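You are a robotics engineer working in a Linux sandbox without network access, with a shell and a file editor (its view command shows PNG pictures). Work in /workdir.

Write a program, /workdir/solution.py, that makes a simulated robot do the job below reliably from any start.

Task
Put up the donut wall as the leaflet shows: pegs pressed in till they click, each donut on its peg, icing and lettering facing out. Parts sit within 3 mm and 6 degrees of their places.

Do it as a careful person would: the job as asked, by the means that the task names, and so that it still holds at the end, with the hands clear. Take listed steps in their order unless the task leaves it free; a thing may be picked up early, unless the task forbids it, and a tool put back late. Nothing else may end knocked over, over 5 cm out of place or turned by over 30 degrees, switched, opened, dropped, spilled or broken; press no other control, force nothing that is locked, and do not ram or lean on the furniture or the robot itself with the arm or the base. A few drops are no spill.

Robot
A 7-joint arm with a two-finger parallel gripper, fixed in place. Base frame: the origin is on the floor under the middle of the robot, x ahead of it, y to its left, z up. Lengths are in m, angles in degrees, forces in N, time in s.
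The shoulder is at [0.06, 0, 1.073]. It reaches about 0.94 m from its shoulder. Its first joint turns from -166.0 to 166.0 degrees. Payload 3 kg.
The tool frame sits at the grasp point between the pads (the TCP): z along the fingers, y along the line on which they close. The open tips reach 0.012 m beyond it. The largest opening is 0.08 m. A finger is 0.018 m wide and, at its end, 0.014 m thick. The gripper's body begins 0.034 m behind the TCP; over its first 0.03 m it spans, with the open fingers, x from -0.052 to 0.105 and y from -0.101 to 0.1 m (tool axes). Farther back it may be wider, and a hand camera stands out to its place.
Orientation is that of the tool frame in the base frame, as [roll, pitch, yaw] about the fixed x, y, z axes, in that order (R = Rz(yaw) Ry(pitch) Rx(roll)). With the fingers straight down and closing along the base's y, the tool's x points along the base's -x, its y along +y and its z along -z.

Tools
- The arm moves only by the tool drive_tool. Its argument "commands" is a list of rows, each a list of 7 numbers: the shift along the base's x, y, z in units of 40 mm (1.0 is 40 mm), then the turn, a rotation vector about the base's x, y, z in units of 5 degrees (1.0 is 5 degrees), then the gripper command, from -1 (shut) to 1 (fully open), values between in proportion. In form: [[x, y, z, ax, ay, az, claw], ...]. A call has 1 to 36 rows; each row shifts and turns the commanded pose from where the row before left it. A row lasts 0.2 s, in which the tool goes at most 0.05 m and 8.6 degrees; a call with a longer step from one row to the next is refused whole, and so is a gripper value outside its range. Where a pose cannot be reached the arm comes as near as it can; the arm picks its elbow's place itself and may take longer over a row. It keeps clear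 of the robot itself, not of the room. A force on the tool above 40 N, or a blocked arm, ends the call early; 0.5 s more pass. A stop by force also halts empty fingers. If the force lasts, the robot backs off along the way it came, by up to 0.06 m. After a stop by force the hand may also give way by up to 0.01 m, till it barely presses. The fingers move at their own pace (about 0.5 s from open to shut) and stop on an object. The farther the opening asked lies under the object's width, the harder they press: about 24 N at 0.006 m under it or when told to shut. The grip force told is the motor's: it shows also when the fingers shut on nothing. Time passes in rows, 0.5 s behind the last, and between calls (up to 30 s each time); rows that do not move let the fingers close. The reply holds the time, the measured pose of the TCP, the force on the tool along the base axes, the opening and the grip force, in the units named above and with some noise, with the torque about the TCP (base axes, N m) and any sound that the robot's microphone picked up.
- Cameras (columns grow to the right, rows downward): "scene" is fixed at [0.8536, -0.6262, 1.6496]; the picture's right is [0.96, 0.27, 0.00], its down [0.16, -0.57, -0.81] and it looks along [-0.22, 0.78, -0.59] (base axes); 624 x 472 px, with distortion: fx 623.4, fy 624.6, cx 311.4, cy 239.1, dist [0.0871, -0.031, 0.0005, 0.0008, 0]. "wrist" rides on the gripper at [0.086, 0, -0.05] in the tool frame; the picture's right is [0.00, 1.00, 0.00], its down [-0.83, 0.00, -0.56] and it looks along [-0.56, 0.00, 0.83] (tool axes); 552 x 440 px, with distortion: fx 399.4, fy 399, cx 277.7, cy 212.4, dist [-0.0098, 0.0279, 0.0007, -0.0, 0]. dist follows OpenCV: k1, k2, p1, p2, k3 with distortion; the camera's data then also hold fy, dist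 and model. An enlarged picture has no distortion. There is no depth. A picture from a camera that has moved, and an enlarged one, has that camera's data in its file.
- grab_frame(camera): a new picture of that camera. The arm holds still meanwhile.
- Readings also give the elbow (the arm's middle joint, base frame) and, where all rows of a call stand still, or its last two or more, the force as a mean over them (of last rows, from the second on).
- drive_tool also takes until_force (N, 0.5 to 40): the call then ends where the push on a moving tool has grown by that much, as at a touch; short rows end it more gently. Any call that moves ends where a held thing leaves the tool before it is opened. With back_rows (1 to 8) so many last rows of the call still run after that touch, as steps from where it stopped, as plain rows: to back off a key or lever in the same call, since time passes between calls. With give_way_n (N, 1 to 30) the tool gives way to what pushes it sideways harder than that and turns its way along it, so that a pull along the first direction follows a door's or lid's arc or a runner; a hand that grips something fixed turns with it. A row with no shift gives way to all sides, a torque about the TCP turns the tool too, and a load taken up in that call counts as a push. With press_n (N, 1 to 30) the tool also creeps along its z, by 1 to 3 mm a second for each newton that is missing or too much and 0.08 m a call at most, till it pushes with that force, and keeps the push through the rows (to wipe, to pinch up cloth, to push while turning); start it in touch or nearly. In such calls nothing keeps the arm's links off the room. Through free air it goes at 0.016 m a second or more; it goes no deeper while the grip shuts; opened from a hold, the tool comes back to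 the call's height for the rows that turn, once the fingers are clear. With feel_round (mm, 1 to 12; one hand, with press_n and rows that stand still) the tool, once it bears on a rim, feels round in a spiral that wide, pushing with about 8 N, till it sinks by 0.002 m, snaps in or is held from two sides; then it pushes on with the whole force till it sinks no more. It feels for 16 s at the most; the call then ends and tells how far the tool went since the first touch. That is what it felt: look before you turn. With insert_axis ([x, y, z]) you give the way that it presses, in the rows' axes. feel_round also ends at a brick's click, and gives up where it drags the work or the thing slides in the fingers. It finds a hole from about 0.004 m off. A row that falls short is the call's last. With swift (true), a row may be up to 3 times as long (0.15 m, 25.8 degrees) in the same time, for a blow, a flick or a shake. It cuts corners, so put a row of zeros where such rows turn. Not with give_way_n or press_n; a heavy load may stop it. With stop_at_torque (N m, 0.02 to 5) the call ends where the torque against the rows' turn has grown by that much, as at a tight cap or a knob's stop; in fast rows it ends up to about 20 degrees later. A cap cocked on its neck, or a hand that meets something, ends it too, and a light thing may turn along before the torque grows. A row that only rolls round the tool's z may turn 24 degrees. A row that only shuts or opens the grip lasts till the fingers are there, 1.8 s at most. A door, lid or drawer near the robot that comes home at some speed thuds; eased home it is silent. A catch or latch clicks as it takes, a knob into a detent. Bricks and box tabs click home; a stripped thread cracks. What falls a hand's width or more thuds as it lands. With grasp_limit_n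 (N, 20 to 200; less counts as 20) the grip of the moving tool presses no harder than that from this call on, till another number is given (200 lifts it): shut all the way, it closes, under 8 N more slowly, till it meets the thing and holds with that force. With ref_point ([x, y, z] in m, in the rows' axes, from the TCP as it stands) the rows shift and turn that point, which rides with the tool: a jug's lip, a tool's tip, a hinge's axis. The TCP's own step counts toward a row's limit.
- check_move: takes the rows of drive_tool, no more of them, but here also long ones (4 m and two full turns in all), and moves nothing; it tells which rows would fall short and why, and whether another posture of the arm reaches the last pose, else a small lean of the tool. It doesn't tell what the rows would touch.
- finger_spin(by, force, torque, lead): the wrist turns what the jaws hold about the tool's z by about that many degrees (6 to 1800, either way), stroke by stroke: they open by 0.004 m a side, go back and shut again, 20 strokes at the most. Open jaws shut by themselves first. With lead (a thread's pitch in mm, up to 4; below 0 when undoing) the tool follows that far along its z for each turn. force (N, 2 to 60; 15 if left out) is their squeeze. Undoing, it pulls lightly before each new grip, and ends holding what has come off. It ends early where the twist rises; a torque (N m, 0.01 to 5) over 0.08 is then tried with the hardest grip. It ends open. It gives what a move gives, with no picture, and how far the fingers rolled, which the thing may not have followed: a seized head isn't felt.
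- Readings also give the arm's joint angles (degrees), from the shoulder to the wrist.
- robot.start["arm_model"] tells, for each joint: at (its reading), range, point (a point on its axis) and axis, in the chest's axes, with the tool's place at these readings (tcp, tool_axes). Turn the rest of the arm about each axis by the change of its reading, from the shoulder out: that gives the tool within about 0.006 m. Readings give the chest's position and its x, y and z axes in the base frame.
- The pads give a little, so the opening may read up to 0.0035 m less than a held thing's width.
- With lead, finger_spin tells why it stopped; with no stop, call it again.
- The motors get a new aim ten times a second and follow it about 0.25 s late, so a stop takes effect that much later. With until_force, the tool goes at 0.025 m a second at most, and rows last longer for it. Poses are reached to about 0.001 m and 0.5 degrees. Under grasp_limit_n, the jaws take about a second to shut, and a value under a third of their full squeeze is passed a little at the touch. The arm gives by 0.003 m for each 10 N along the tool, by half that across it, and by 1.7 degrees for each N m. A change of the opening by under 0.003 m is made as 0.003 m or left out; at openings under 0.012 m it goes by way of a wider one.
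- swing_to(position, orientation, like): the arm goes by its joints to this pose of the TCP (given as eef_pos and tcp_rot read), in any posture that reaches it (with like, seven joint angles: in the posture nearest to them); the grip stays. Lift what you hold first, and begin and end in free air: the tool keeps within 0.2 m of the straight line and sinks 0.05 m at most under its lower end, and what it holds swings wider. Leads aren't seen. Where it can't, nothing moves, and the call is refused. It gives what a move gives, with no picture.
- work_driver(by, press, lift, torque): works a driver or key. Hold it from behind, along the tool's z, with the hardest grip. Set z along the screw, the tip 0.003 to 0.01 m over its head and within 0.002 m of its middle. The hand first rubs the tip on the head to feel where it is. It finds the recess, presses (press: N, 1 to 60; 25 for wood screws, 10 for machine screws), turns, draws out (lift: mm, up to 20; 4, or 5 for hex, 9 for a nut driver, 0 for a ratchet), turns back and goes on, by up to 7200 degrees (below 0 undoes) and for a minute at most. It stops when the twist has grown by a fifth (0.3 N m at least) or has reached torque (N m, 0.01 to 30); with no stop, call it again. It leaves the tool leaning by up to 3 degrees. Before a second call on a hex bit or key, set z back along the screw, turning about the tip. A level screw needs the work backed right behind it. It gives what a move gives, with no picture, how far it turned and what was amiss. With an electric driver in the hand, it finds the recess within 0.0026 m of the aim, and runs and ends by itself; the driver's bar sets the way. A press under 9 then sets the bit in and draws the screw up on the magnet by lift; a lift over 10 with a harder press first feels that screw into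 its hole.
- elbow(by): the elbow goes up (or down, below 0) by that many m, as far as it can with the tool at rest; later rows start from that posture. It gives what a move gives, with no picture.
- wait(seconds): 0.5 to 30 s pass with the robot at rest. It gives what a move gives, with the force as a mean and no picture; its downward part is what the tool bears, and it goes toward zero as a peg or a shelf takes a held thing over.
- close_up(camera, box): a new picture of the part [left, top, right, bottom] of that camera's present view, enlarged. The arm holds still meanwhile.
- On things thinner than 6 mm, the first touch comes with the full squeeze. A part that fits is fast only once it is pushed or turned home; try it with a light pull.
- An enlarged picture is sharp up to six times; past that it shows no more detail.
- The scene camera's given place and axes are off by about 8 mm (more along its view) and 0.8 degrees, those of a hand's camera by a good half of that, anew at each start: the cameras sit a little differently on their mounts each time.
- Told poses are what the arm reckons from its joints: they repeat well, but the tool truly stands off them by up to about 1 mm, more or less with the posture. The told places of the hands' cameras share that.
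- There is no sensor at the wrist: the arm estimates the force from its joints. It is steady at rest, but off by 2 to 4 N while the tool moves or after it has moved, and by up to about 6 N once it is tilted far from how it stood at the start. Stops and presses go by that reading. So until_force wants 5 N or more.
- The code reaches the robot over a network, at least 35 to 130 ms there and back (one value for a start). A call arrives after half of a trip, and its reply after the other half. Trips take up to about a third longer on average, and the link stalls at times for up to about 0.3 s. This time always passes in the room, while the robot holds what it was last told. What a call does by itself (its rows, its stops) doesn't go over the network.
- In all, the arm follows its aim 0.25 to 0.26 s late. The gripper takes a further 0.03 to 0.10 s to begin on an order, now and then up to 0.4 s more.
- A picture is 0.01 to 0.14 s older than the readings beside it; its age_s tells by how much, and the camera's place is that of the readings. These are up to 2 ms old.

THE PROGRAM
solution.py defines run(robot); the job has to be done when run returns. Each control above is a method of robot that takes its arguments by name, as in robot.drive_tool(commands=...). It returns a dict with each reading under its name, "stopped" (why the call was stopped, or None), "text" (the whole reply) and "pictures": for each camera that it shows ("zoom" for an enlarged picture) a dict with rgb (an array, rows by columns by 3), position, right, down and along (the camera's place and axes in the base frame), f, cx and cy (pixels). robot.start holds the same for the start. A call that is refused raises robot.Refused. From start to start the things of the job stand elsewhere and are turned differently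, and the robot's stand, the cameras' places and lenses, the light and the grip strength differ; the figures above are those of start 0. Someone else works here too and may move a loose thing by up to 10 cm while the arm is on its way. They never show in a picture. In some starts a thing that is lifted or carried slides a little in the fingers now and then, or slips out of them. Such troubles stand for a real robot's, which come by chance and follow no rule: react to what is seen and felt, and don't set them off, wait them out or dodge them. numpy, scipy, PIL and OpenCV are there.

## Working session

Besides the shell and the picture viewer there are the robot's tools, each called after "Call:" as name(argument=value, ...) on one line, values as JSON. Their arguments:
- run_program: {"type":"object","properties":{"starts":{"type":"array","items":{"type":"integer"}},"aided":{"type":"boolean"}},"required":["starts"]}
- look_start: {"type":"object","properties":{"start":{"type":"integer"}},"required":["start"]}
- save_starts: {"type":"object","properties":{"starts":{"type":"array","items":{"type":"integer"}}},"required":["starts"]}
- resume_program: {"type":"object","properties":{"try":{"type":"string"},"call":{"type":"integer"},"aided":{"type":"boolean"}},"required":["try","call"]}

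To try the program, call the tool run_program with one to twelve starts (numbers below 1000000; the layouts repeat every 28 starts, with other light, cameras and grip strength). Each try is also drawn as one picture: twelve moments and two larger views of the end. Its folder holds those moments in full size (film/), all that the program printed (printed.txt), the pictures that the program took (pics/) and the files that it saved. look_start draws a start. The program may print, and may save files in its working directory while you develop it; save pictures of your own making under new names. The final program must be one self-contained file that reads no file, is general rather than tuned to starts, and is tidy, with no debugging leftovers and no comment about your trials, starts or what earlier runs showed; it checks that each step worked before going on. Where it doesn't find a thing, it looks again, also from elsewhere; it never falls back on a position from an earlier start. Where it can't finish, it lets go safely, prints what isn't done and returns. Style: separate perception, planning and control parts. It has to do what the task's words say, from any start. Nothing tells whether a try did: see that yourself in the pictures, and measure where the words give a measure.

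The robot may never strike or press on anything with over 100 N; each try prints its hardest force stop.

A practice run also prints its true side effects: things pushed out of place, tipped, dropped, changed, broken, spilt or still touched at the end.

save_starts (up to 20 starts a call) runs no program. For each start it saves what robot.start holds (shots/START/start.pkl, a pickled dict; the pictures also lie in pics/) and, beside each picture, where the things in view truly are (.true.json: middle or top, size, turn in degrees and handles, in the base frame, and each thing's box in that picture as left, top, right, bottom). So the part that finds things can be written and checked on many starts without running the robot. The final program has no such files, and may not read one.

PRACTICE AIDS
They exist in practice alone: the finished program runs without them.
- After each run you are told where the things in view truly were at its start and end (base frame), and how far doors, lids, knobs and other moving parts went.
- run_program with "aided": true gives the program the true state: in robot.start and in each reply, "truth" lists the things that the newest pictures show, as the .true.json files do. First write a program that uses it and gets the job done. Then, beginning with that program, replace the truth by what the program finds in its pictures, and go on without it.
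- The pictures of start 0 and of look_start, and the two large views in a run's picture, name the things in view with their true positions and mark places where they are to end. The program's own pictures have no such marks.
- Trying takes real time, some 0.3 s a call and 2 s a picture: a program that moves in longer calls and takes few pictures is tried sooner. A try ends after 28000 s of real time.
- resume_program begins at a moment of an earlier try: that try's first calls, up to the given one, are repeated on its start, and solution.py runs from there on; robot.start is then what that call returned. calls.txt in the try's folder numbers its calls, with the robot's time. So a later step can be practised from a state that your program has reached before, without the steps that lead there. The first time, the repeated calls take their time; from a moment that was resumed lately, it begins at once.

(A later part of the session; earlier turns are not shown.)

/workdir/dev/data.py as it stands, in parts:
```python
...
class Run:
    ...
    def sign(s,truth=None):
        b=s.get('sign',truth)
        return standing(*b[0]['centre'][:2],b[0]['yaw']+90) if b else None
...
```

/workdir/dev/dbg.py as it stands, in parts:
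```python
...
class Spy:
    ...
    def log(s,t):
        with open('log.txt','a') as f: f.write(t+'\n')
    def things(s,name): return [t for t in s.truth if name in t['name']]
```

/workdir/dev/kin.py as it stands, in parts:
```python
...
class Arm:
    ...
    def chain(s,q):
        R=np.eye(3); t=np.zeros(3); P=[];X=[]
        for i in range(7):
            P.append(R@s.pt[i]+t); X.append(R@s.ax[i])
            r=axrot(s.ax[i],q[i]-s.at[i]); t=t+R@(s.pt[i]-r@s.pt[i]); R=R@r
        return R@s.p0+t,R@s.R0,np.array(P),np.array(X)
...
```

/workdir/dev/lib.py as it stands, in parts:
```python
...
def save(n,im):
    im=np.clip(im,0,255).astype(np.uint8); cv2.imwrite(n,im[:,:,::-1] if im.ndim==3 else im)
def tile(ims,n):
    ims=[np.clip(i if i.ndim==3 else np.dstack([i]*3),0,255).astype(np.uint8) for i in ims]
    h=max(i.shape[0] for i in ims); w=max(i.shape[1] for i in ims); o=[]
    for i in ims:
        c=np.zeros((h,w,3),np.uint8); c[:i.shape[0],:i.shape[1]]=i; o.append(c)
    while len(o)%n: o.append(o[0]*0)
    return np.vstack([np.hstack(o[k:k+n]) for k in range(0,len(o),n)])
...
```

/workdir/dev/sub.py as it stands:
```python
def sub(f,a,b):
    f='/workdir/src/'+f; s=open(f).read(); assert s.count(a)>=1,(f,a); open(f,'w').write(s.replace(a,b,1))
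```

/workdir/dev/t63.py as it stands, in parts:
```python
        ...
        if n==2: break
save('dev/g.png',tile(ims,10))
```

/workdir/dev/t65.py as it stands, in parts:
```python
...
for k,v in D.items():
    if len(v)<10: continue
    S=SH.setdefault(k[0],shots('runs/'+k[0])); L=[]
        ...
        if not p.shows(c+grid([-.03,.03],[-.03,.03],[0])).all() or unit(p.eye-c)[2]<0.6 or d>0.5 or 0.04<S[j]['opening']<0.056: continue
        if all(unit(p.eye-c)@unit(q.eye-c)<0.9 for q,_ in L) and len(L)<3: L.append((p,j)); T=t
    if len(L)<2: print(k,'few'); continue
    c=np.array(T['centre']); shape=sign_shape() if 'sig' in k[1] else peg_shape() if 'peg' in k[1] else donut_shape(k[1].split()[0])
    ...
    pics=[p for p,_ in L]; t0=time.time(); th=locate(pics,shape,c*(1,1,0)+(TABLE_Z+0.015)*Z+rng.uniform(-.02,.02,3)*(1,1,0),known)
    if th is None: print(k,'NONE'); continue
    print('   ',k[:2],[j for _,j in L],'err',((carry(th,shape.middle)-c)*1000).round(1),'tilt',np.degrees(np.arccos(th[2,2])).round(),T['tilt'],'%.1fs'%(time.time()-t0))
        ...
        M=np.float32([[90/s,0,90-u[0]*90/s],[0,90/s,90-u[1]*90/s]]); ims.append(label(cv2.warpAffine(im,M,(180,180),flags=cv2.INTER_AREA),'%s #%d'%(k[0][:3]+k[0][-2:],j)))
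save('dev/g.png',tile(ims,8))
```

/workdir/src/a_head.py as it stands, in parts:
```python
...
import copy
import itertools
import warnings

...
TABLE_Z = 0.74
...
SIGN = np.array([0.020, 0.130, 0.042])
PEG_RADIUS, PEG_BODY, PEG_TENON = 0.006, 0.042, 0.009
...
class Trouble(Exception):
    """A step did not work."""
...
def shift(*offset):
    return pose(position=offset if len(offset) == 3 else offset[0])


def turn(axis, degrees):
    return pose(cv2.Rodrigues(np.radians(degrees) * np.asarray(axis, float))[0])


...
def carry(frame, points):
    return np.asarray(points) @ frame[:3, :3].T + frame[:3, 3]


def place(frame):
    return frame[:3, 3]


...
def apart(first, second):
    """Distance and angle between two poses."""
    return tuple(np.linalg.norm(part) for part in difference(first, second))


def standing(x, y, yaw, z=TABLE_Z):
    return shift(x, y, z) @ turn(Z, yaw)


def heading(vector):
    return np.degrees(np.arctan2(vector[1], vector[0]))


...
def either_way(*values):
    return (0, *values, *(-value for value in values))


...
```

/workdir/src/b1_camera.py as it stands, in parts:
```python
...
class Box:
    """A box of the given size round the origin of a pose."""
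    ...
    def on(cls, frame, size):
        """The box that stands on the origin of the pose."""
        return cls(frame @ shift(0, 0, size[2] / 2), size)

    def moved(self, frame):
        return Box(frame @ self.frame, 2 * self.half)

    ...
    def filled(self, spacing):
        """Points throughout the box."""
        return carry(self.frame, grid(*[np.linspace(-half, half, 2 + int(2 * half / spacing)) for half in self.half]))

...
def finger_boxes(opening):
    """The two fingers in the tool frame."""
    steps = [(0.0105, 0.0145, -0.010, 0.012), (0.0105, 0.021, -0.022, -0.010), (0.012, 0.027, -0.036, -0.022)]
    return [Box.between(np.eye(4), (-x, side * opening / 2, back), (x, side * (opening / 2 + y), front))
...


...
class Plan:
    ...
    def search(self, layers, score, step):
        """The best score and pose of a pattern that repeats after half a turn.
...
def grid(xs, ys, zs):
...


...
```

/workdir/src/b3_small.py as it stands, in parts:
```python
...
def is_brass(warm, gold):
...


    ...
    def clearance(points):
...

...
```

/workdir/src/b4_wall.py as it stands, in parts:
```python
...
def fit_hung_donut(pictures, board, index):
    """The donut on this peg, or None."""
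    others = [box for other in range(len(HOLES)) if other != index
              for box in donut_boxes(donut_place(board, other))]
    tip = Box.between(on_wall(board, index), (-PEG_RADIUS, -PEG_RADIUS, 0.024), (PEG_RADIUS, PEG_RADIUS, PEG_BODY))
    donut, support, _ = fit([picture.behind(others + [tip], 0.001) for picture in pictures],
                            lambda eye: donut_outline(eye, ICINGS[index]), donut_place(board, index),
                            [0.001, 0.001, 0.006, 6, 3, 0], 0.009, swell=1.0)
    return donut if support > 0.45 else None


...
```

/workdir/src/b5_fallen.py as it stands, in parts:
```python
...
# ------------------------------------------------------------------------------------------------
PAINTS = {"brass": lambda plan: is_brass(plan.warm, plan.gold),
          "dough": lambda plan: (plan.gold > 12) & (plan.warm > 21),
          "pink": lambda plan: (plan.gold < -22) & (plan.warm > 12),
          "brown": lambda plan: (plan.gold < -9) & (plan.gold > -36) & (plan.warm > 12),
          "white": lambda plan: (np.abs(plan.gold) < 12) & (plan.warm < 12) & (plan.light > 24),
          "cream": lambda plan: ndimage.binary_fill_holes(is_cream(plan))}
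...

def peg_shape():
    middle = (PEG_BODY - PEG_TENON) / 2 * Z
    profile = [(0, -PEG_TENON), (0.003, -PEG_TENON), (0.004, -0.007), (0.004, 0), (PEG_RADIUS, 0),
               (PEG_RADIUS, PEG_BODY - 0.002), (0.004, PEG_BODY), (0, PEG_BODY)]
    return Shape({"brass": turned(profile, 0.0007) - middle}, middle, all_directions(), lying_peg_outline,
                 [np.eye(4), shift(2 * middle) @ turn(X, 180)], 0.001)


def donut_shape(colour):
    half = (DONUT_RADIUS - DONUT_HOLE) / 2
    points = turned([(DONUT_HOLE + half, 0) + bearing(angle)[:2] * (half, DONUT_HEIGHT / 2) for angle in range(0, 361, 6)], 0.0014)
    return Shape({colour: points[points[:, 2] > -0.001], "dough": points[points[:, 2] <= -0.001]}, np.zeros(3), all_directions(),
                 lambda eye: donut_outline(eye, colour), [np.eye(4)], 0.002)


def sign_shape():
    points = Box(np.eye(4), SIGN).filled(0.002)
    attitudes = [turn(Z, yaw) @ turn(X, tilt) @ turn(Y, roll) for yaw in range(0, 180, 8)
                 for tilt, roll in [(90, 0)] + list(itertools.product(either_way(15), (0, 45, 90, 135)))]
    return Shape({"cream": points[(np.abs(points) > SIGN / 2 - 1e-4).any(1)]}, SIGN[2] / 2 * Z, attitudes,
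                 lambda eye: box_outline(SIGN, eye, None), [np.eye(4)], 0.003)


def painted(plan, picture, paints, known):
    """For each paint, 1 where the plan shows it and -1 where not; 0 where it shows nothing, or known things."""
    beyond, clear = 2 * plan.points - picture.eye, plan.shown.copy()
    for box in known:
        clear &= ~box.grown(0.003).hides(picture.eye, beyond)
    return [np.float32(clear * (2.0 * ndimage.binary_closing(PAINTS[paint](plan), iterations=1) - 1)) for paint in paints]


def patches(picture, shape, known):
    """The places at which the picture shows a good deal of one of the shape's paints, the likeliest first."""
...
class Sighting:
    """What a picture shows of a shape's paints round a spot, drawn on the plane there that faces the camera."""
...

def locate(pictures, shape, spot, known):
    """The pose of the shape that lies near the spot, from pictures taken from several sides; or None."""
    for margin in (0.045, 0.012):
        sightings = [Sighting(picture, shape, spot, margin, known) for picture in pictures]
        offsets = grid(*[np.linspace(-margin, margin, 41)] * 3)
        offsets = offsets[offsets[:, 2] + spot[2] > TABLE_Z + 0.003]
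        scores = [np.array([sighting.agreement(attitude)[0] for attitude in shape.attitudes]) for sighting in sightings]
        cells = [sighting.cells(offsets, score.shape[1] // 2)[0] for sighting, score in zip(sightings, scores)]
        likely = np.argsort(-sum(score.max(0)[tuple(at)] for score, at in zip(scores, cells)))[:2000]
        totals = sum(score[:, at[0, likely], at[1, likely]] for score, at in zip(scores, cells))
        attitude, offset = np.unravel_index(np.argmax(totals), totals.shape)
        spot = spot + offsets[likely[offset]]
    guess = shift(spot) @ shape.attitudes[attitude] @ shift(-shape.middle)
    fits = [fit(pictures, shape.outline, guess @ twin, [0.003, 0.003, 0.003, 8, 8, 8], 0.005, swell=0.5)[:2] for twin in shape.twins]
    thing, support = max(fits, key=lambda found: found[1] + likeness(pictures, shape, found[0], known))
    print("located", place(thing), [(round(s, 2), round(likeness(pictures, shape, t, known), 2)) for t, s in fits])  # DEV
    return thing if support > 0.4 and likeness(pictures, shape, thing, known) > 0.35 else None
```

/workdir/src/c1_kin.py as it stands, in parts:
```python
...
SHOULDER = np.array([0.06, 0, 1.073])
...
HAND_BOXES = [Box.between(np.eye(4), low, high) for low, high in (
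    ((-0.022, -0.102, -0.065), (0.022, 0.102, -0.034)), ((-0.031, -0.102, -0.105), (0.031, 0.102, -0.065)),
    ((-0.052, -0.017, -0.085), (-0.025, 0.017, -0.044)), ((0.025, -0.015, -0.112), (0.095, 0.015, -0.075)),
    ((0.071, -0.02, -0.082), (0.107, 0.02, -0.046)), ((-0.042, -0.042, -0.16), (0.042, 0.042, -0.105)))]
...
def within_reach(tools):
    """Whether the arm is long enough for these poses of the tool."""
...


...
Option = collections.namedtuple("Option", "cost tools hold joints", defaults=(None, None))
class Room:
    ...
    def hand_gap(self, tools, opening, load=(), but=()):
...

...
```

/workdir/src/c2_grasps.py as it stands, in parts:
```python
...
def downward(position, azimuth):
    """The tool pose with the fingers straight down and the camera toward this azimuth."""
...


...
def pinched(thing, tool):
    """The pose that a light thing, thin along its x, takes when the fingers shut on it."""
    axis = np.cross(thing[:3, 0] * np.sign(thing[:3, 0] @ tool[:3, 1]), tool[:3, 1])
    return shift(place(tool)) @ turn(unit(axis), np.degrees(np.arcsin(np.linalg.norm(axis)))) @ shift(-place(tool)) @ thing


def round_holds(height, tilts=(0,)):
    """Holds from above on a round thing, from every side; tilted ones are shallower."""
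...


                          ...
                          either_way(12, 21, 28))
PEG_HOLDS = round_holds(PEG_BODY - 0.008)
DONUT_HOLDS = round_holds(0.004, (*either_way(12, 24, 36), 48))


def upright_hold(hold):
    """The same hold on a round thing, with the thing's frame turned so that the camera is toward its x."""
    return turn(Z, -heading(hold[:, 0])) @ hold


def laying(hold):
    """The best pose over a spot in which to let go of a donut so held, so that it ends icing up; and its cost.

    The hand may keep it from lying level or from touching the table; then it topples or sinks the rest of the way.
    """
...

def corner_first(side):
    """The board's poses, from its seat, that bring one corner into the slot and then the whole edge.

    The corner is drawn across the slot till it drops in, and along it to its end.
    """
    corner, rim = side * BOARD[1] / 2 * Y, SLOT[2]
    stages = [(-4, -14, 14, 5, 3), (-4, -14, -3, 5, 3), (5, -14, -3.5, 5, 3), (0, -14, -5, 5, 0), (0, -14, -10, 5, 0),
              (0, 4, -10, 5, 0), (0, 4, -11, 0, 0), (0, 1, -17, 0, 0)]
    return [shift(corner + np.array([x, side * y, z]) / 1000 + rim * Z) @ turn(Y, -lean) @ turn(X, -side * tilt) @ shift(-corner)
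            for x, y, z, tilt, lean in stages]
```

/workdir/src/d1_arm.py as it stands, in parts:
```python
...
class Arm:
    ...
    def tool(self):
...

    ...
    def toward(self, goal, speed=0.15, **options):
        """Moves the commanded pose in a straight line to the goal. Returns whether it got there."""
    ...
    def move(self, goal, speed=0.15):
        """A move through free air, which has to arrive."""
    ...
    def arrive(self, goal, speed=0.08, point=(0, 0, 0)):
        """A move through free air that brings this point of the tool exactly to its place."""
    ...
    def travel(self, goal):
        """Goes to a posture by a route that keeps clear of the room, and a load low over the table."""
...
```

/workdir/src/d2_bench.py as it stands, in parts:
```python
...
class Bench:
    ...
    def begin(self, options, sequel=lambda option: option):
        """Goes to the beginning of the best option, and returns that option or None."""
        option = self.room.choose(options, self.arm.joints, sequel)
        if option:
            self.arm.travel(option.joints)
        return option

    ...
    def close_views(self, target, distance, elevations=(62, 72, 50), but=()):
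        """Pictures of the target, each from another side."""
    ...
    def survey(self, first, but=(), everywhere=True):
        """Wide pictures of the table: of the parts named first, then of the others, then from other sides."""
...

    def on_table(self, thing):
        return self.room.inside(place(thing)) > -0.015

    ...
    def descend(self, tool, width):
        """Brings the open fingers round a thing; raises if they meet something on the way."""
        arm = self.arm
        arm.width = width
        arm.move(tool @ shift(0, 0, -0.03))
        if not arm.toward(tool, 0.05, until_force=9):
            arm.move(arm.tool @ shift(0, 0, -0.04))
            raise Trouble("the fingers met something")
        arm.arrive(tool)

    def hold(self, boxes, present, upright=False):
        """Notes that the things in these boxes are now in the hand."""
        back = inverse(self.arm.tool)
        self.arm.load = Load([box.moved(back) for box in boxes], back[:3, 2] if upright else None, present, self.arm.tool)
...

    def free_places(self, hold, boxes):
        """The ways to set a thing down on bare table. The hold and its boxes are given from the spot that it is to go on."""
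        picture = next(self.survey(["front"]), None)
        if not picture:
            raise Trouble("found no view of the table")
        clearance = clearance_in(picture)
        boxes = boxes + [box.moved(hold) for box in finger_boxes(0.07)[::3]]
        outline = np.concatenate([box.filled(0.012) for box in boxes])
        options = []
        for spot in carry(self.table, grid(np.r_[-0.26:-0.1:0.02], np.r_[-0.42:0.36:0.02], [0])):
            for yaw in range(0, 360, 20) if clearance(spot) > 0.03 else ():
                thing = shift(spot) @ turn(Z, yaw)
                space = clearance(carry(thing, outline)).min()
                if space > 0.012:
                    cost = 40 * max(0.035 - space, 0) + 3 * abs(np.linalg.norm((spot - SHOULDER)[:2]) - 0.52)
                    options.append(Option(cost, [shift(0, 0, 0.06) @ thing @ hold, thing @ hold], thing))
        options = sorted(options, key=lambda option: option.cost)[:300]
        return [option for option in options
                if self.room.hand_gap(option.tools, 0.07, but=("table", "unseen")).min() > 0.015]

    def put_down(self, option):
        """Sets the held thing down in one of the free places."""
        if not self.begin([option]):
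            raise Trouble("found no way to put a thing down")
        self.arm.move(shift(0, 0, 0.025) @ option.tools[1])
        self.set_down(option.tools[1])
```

View /workdir/dev/g.png

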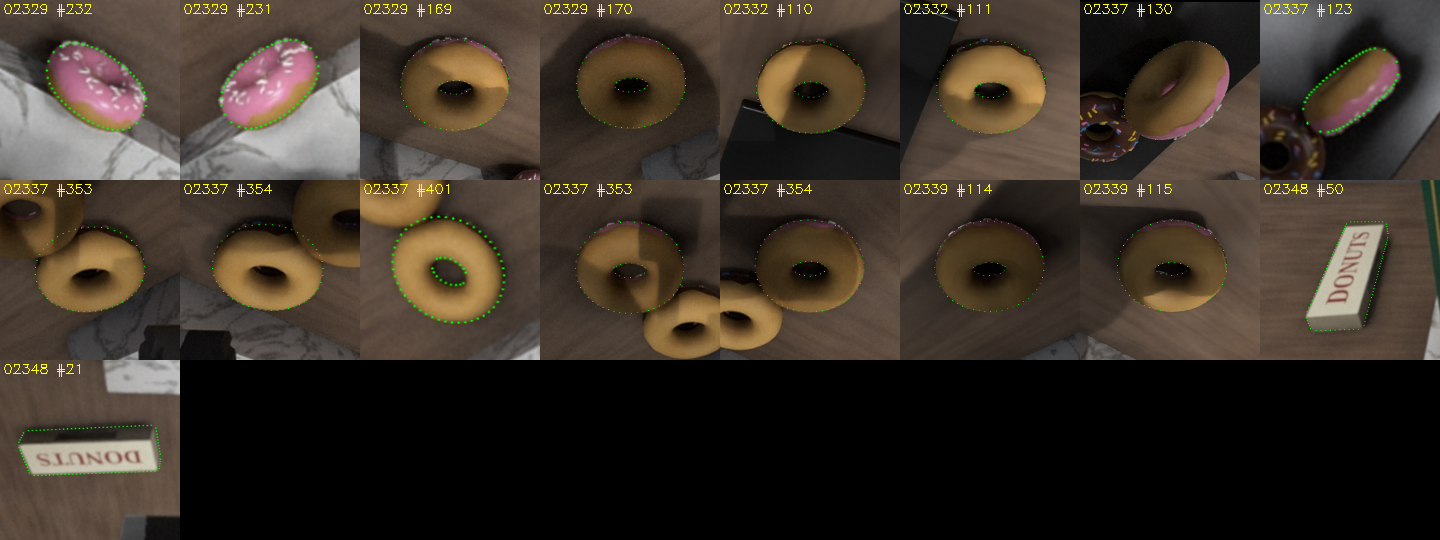

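```bash
cd /workdir; sed -i 's/@unit(q.eye-c)<0.9 /@unit(q.eye-c)<0.96 /; s/or d>0.5 or 0.04<S\[j\]\[.opening.\]<0.056/or d>0.5/' dev/t65.py; cat >> dev/t65.py <<'E'
E
python - <<'E'
s=open('dev/t65.py').read()
s=s.replace("    if th is None: print(k,'NONE'); continue","    if th is None: print(k,'NONE',[j for _,j in L]); th=shift(c-shape.middle)")
s=s.replace("save('dev/g.png'","        sg=Sighting(p,shape,c,0.003,known); ims.append(cv2.resize(np.dstack([sg.layers[0]*100+100,sg.layers[-1]*100+100,sg.plan.light*2]),(180,180),interpolation=0))\nsave('dev/g.png'").replace('tile(ims,8)','tile(ims,10)')
s=s.replace("    if len(v)<10: continue","    if len(v)<10 or 'pink' in k[1] and k[0]!='019_start29': continue")
open('dev/t65.py','w').write(s)
E
python dev/t65.py | sed 's/np.float64//g'
```

```text
located [0.3741 0.5694 0.7631] [((0.82), (0.23)), ((0.62), (0.21))]
('023_start32', 'donut peg', ((0.36), (0.57), (0.76)), 9) NONE [27, 28, 33]
    ('023_start32', 'donut peg') [27, 28, 33] err [0. 0. 0.] tilt 0.0 90 1.4s
located [0.6438 0.212  0.7498] [((0.83), (0.67))]
    ('023_start32', 'brown rin') [104, 110, 111] err [-0.2  0.  -0.2] tilt 180.0 180 0.8s
located [0.4905 0.3647 0.7493] [((0.9), (0.72))]
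    ('023_start37', 'brown rin') [353, 354, 401] err [-43.5 -31.3  -0.7] tilt 179.0 180 0.8s
located [0.4778 0.6934 0.7511] [((0.71), (0.8))]
    ('023_start48', 'donut sig') [89, 42, 21] err [ 0.5 -1.3  0.7] tilt 91.0 90 1.4s
located [0.5287 0.3299 0.7679] [((0.74), (0.18))]
('023_start48', 'brown rin', ((0.53), (0.33), (0.77)), 9) NONE [155, 156, 160]
    ('023_start48', 'brown rin') [155, 156, 160] err [0. 0. 0.] tilt 0.0 90 0.8s
located [0.4524 0.3927 0.7681] [((0.59), (0.38))]
    ('023_start48', 'brown rin') [127, 122] err [-4.6  3.7  2.1] tilt 99.0 90 0.5s
('019_start29', 'donut peg', ((0.48), (0.44), (0.75)), 9) few
('019_start29', 'pink ring', ((0.46), (0.5), (0.78)), 7) few
```

View /workdir/dev/g.png

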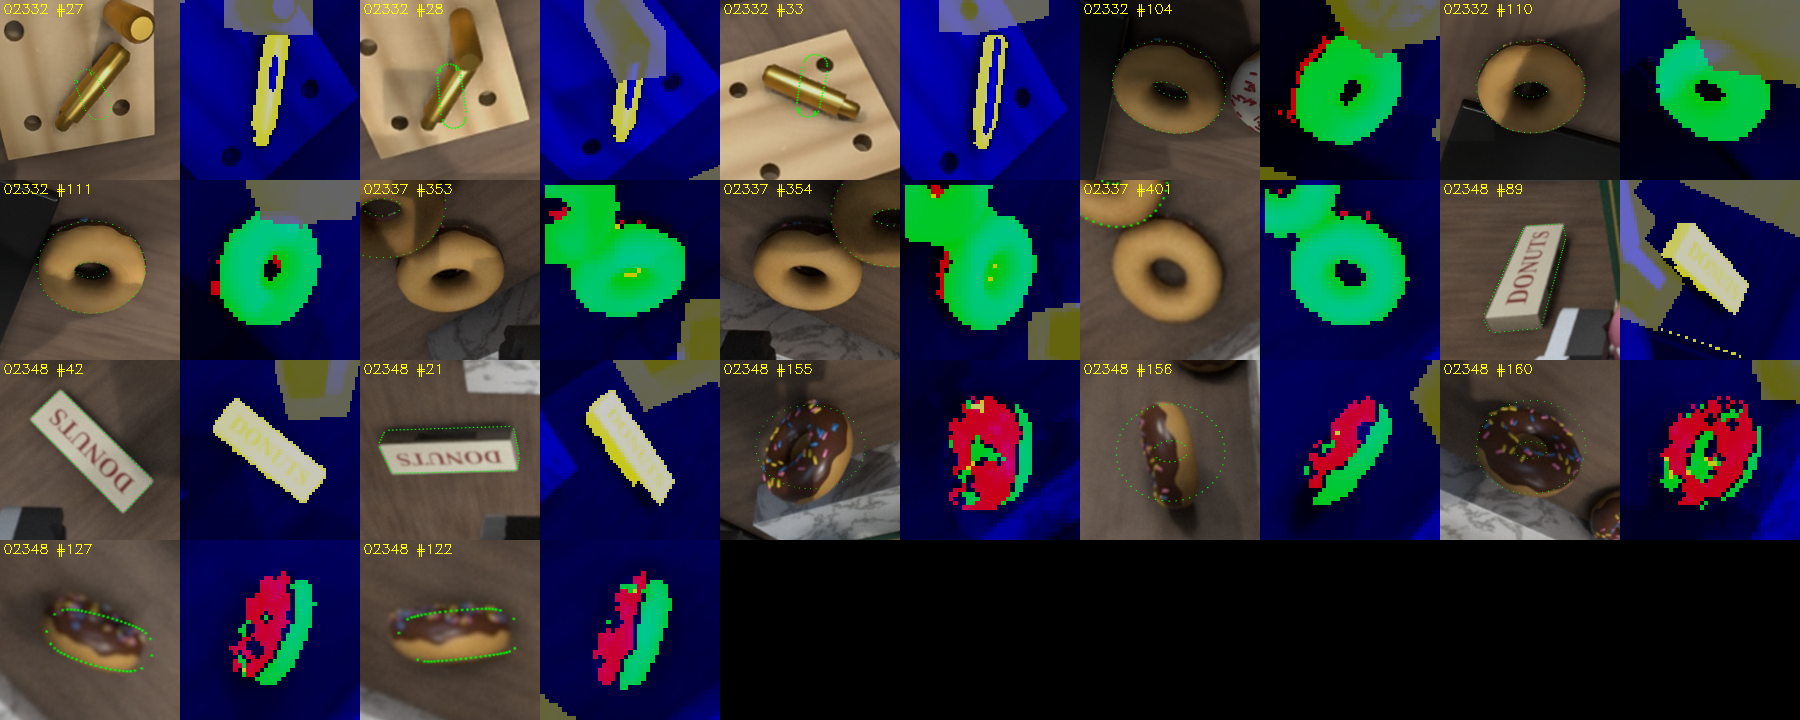

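```bash
cd /workdir; python - <<'E'
exec(open('dev/sub.py').read())
sub('b5_fallen.py','''"brass": lambda plan: is_brass(plan.warm, plan.gold),''','''"brass": lambda plan: ndimage.binary_fill_holes(is_brass(plan.warm, plan.gold)),''')
sub('b5_fallen.py','''(plan.gold < -9) & (plan.gold > -36) & (plan.warm > 12)''','''(plan.gold < -8) & (plan.warm > 12)''')
sub('b5_fallen.py','''    """For each paint, 1 where the plan shows it and -1 where not; 0 where it shows nothing, or known things."""''','''    """For each paint, 1 where the plan shows it, -1 where it shows none of them, and 0 elsewhere and on known things."""''')
sub('b5_fallen.py','''    return [np.float32(clear * (2.0 * ndimage.binary_closing(PAINTS[paint](plan), iterations=1) - 1)) for paint in paints]''','''    masks = [ndimage.binary_closing(PAINTS[paint](plan)) for paint in paints]
    bare = ~ndimage.binary_closing(np.any(masks, 0), iterations=2)
    return [np.float32(clear & mask) - (clear & bare) for mask in masks]''')
E
sed -i "s/if len(L)<2: print(k,'few'); continue/if len(L)<1: print(k,'few'); continue/" dev/t65.py; python dev/t65.py | sed 's/np.float64//g'; cat dev/t55.py | head -40
```

```text
located [0.3741 0.5694 0.7632] [((0.83), (0.48)), ((0.61), (0.46))]
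    ('023_start32', 'donut peg') [27, 28, 33] err [-0.1 -0.7  0.5] tilt 92.0 90 1.4s
located [0.6438 0.212  0.7498] [((0.83), (0.71))]
    ('023_start32', 'brown rin') [104, 110, 111] err [-0.2  0.  -0.2] tilt 180.0 180 0.8s
located [0.4904 0.3647 0.7494] [((0.87), (0.81))]
    ('023_start37', 'brown rin') [353, 354, 401] err [-43.6 -31.3  -0.6] tilt 179.0 180 0.8s
located [0.4778 0.6934 0.7511] [((0.71), (0.81))]
    ('023_start48', 'donut sig') [89, 42, 21] err [ 0.5 -1.3  0.7] tilt 91.0 90 1.4s
located [0.5286 0.3299 0.7681] [((0.74), (0.52))]
    ('023_start48', 'brown rin') [155, 156, 160] err [ 0.6 -2.1  1.1] tilt 90.0 90 0.8s
located [0.4526 0.3925 0.7689] [((0.6), (0.59))]
    ('023_start48', 'brown rin') [127, 122] err [-4.4  3.5  2.9] tilt 99.0 90 0.5s
located [0.4578 0.404  0.8046] [((0.64), (0.02)), ((0.62), (0.02))]
('019_start29', 'donut peg', ((0.48), (0.44), (0.75)), 9) NONE [23]
    ('019_start29', 'donut peg') [23] err [0. 0. 0.] tilt 0.0 90 0.5s
('019_start29', 'pink ring', ((0.46), (0.5), (0.78)), 7) few
exec(open('/workdir/dev/lib.py').read())
for fl in (0,180):
  for c,h in DONUT_HOLDS[:8]:
    hold=turn(Y,fl)@upright_hold(h); cost,over=laying(hold); t=over@hold
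    print(fl,'grasp tilt',round(np.degrees(np.arctan2(h[2,0],-h[2,2]))),'cost',round(cost,2),'h',over[2,3].round(3),'tilt',round(np.degrees(np.arccos(over[2,2]))),'tool tilt',round(np.degrees(np.arctan2(t[2,0],-t[2,2]))))
```

```bash
cd /workdir; python - <<'E'
exec(open('dev/sub.py').read())
# ---- perception
sub('b5_fallen.py','''def locate(pictures, shape, spot, known):''','''def above_table(thing, shape):
    """The pose, raised if it has the shape reach into the table."""
    lowest = carry(thing, np.concatenate(list(shape.surfaces.values())) + shape.middle)[:, 2].min()
    return shift(0, 0, max(TABLE_Z - lowest, 0)) @ thing


def locate(pictures, shape, spot, known):''')
sub('b5_fallen.py','''    return thing if support > 0.4 and''','''    return above_table(thing, shape) if support > 0.4 and''')
sub('b5_fallen.py','''def peg_shape():''','''@functools.cache
def peg_shape():''')
sub('b5_fallen.py','''def donut_shape(''','''@functools.cache
def donut_shape(''')
sub('b5_fallen.py','''def sign_shape(''','''@functools.cache
def sign_shape(''')
sub('a_head.py','import itertools\n','import functools\nimport itertools\n')
sub('b4_wall.py','''    """The donut on this peg, or None."""''','''    """The donut on this peg, or None. Its icing makes it seem a millimetre further out than it is."""''')
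sub('b4_wall.py','''    return donut if support > 0.45 else None''','''    return donut @ shift(0, 0, -0.001) if support > 0.45 else None''')
# ---- planning
sub('c2_grasps.py','''    """The pose that a light thing, thin along its x, takes when the fingers shut on it."""
    axis = np.cross(thing[:3, 0] * np.sign(thing[:3, 0] @ tool[:3, 1]), tool[:3, 1])
''','''    """The pose that a light box takes when the fingers shut on it."""
    axis = np.cross(max([*thing[:3, :3].T, *-thing[:3, :3].T], key=lambda normal: normal @ tool[:3, 1]), tool[:3, 1])
''')
sub('c2_grasps.py','''PEG_HOLDS = round_holds(PEG_BODY - 0.008)
DONUT_HOLDS = round_holds(0.004, (*either_way(12, 24, 36), 48))
''','''PEG_HOLDS = round_holds(PEG_BODY - 0.008)
DONUT_HOLDS = round_holds(0.004, (*either_way(12, 24, 36), 48))

# Holds for things that have fallen: near the sign's ends, across a peg, and all round a donut.
SIGN_END_HOLDS = [(2 + 200 * (height - 0.007) + 0.02 * abs(tilt - 45) + 0.08 * abs(skew),
                   shift(SIGN[2] / 2 * Z) @ turn(Y, roll) @ downward((0, 0.05 * end, height), 90 * side + skew) @ turn(Y, -end * side * tilt))
                  for roll, end, side, height, tilt, skew in itertools.product(
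                      (0, 90, 180, 270), (1, -1), (1, -1), (0.007, 0.009), (-15, 0, 15, 30, 45, 60), either_way(20))]
LYING_PEG_HOLDS = [(0.02 * tilt + 600 * spare, downward((0, 0, 0.035), azimuth) @ shift(-0.007 - 0.00012 * tilt - spare, 0, 0)
                    @ turn(Y, tilt - 90)) for azimuth in range(0, 360, 6) for tilt in (0, 12, 20, 27) for spare in (0.0003, 0.0015)]
TURNING_HOLDS = [(200 * back, downward((0, 0, 0), azimuth) @ turn(Y, tilt) @ shift(0, 0, -back))
                 for azimuth in range(0, 360, 15) for tilt in range(-180, 180, 12) for back in (0.002, 0.005, 0.008)]
''')
sub('c2_grasps.py','''    return turn(Z, -heading(hold[:, 0])) @ hold
''','''    return turn(Z, -90 - heading(hold[:, 1])) @ hold


def on_end(hold):
    """The pose over a spot in which the sign stands on one end, with the hand that so holds it at the other."""
    return shift(SIGN[1] / 2 * Z) @ turn(X, 90 * np.sign(hold[1, 3])) @ shift(-SIGN[2] / 2 * Z)
''')
sub('c2_grasps.py','''def corner_first(side):''','''def free_places(room, clearance, hold, boxes):
    """The ways to set a thing down on bare table. The hold and its boxes are given from the spot that it is to go on."""
    outline = np.concatenate([box.filled(0.012) for box in boxes])
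    hand = np.concatenate([box.moved(hold).filled(0.02) for box in HAND_BOXES + finger_boxes(0.07)])
    spots = carry(room.middle, grid(np.r_[-0.23:-0.09:0.022], np.r_[-0.4:0.4:0.03], [0]))
    things = [shift(spot) @ turn(Z, yaw) for spot in spots[clearance(spots) > 0.03] for yaw in range(0, 360, 24)]
    spaces = [clearance(carry(thing, outline)).min() * clearance(carry(thing, hand[hand[:, 2] < 0.015])).all() for thing in things]
    options = [Option(40 * max(0.04 - space, 0) + 3 * abs(np.linalg.norm((place(thing) - SHOULDER)[:2]) - 0.52),
                      [shift(0, 0, 0.06) @ thing @ hold, thing @ hold, thing @ hold @ shift(0, 0, -0.06)], thing)
               for thing, space in zip(things, spaces) if space > 0.008]
    if not options:
        return []
    gaps = room.hand_gap([option.tools[1:] for option in options], 0.07, but=("table", "unseen")).reshape(-1, 2).min(1)
    usable = (gaps > 0.012) & within_reach(np.array([option.tools[1] for option in options]))
    return sorted(itertools.compress(options, usable), key=lambda option: option.cost)[:150]


def corner_first(side):''')
# ---- bench
s=open('src/d2_bench.py').read(); a=s.index('    def free_places'); b=s.index('    def put_down')
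s=s[:a]+'''    def see_table(self):
        """A wide picture of the table before the foot."""
        picture = next(self.survey(["front"]), None)
        if not picture:
            raise Trouble("found no view of the table")
        return picture

'''+s[b:]
s=s.replace('''        if not self.begin([option]):
            raise Trouble("found no way to put a thing down")
''','''        self.arm.travel(option.joints)
''')
s=s.replace('''    def on_table(self''','''    def find_fallen(self, shape, pictures, known, first=()):
        """Follows up these spots, then the shape's paints in wide pictures. Gives each find with its close pictures."""
        size, tried = 2 * np.abs(np.concatenate(list(shape.surfaces.values()))).max(), []
        for spot in itertools.chain(first, (spot for picture in pictures for spot in patches(picture, shape, known)[:4])):
            if self.on_table(shift(spot)) and all(np.linalg.norm(spot - other) > 0.035 for other in tried):
                tried.append(spot)
                self.room.things["fallen"] = [Box.on(standing(*spot[:2], 0), [size + 0.02] * 3)]
                close = list(self.close_views(spot, 0.11 + 1.3 * size, (58, 68, 48)))
                self.room.things["fallen"] = []
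                thing = locate(close, shape, spot, known) if len(close) > 1 else None
                if thing is not None:
                    yield thing, close

    def on_table(self''')
s=s.replace('''        arm.move(tool @ shift(0, 0, -0.03))
        if not arm.toward(tool, 0.05, until_force=9):
            arm.move(arm.tool @ shift(0, 0, -0.04))
            raise Trouble("the fingers met something")
        arm.arrive(tool)
''','''        arm.move(tool @ shift(0, 0, -0.03))
        if arm.toward(tool, 0.05, until_force=8):
            arm.arrive(tool)
        elif apart(arm.tool, tool)[0] < 0.0025:
            arm.move(shift(0, 0, 0.002) @ arm.tool, 0.02)
        else:
            arm.move(arm.tool @ shift(0, 0, -0.04))
            raise Trouble("the fingers met something")
''')
open('src/d2_bench.py','w').write(s)
E
sh dev/seg.sh 023_start48 640 652 170
```

```text
640 swing_to  t 950 p [0.4611, 0.4098, 0.8128] F [-0.4, -0.2, -1.3] op 0.0638 g 0.0  
641 PIC #166 take_donut
642 dr  t 951 p [0.4647, 0.4146, 0.7844] F [1.5, -0.1, -0.7] op 0.0699 g 0.2  
643 dr {'until_force': 9} t 953 p [0.4705, 0.4198, 0.7562] F [-1.3, 0.6, 7.0] op 0.0699 g 0.1  
644 dr  t 954 p [0.4693, 0.4189, 0.7556] F [0.0, 1.5, 2.4] op 0.0699 g 0.0  
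645 dr  t 955 p [0.4698, 0.4197, 0.7572] F [0.5, 3.0, 2.2] op 0.0699 g 0.0  
646 dr  t 956 p [0.4698, 0.4201, 0.7554] F [0.3, 2.8, 3.7] op 0.0699 g 0.1  
647 dr {'grasp_limit_n': 20} t 957 p [0.4701, 0.4207, 0.7557] F [-1.3, 1.5, 10.6] op 0.0575 g 0.0  
648 dr {'grasp_limit_n': 20} t 958 p [0.4682, 0.421, 0.7559] F [-1.2, 1.1, 1.7] op 0.0507 g 1.4 row 1: the force on the tool passed its limit at 40 N (the  
649 wait {'seconds': 0.5} t 959 p [0.4688, 0.4199, 0.7554] F [-1.0, 1.2, -0.1] op 0.0505 g 1.1  
650 wait {'seconds': 0.5} t 960 p [0.4688, 0.4202, 0.7555] F [-0.7, 1.4, 1.5] op 0.0503 g 0.5  
651 wait {'seconds': 0.5} t 961 p [0.4689, 0.4206, 0.7559] F [-1.0, 2.0, 5.3] op 0.0503 g 0.8  
652 wait {'seconds': 0.5} t 962 p [0.4689, 0.4198, 0.7559] F [0.7, 2.7, -0.6] op 0.0503 g 0.1  
## clasp 0.0503 [1.1, 0.5, 0.8, 0.1]
```

```bash
cd /workdir; python - <<'E'
import glob,re,numpy as np
v=[]
for r in glob.glob('runs/02[123]_*'):
    prev=None
    for l in open(r+'/log.txt'):
        m=re.search(r'p \[(.*?)\] F \[(.*?)\] op (\S+)',l)
        if not m: continue
        F=np.array(eval(m.group(2)))
        if "'until_force': 9}" in l and prev is not None: v.append((F[2]-prev[2],r[5:],l.split()[0],m.group(3),eval(m.group(1))[2]))
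        prev=F
v.sort(); print(len(v),np.percentile([x[0] for x in v],[1,10,50,90,97,99])); print(v[-12:])
E
```

```text
373 [-2.328 -1.2    0.1    1.6    2.4    3.644]
[(np.float64(2.4), '023_start53', '28', '0.0751', 0.7701), (np.float64(2.5), '023_start37', '45', '0.0500', 0.9381), (np.float64(2.5999999999999996), '022_start37', '106', '0.0703', 0.7538), (np.float64(2.6), '023_start36', '191', '0.0300', 0.7895), (np.float64(2.7), '022_start33', '197', '0.0697', 0.7614), (np.float64(2.8), '021_start37', '43', '0.0500', 0.9379), (np.float64(2.8000000000000003), '023_start37', '91', '0.0300', 0.7901), (np.float64(3.0), '023_start29', '378', '0.0697', 0.7595), (np.float64(5.3), '022_start29', '249', '0.0705', 0.7582), (np.float64(6.4), '021_start44', '468', '0.0704', 0.7582), (np.float64(6.4), '021_start48', '134', '0.0498', 0.9408), (np.float64(7.7), '023_start48', '643', '0.0699', 0.7562)]
```

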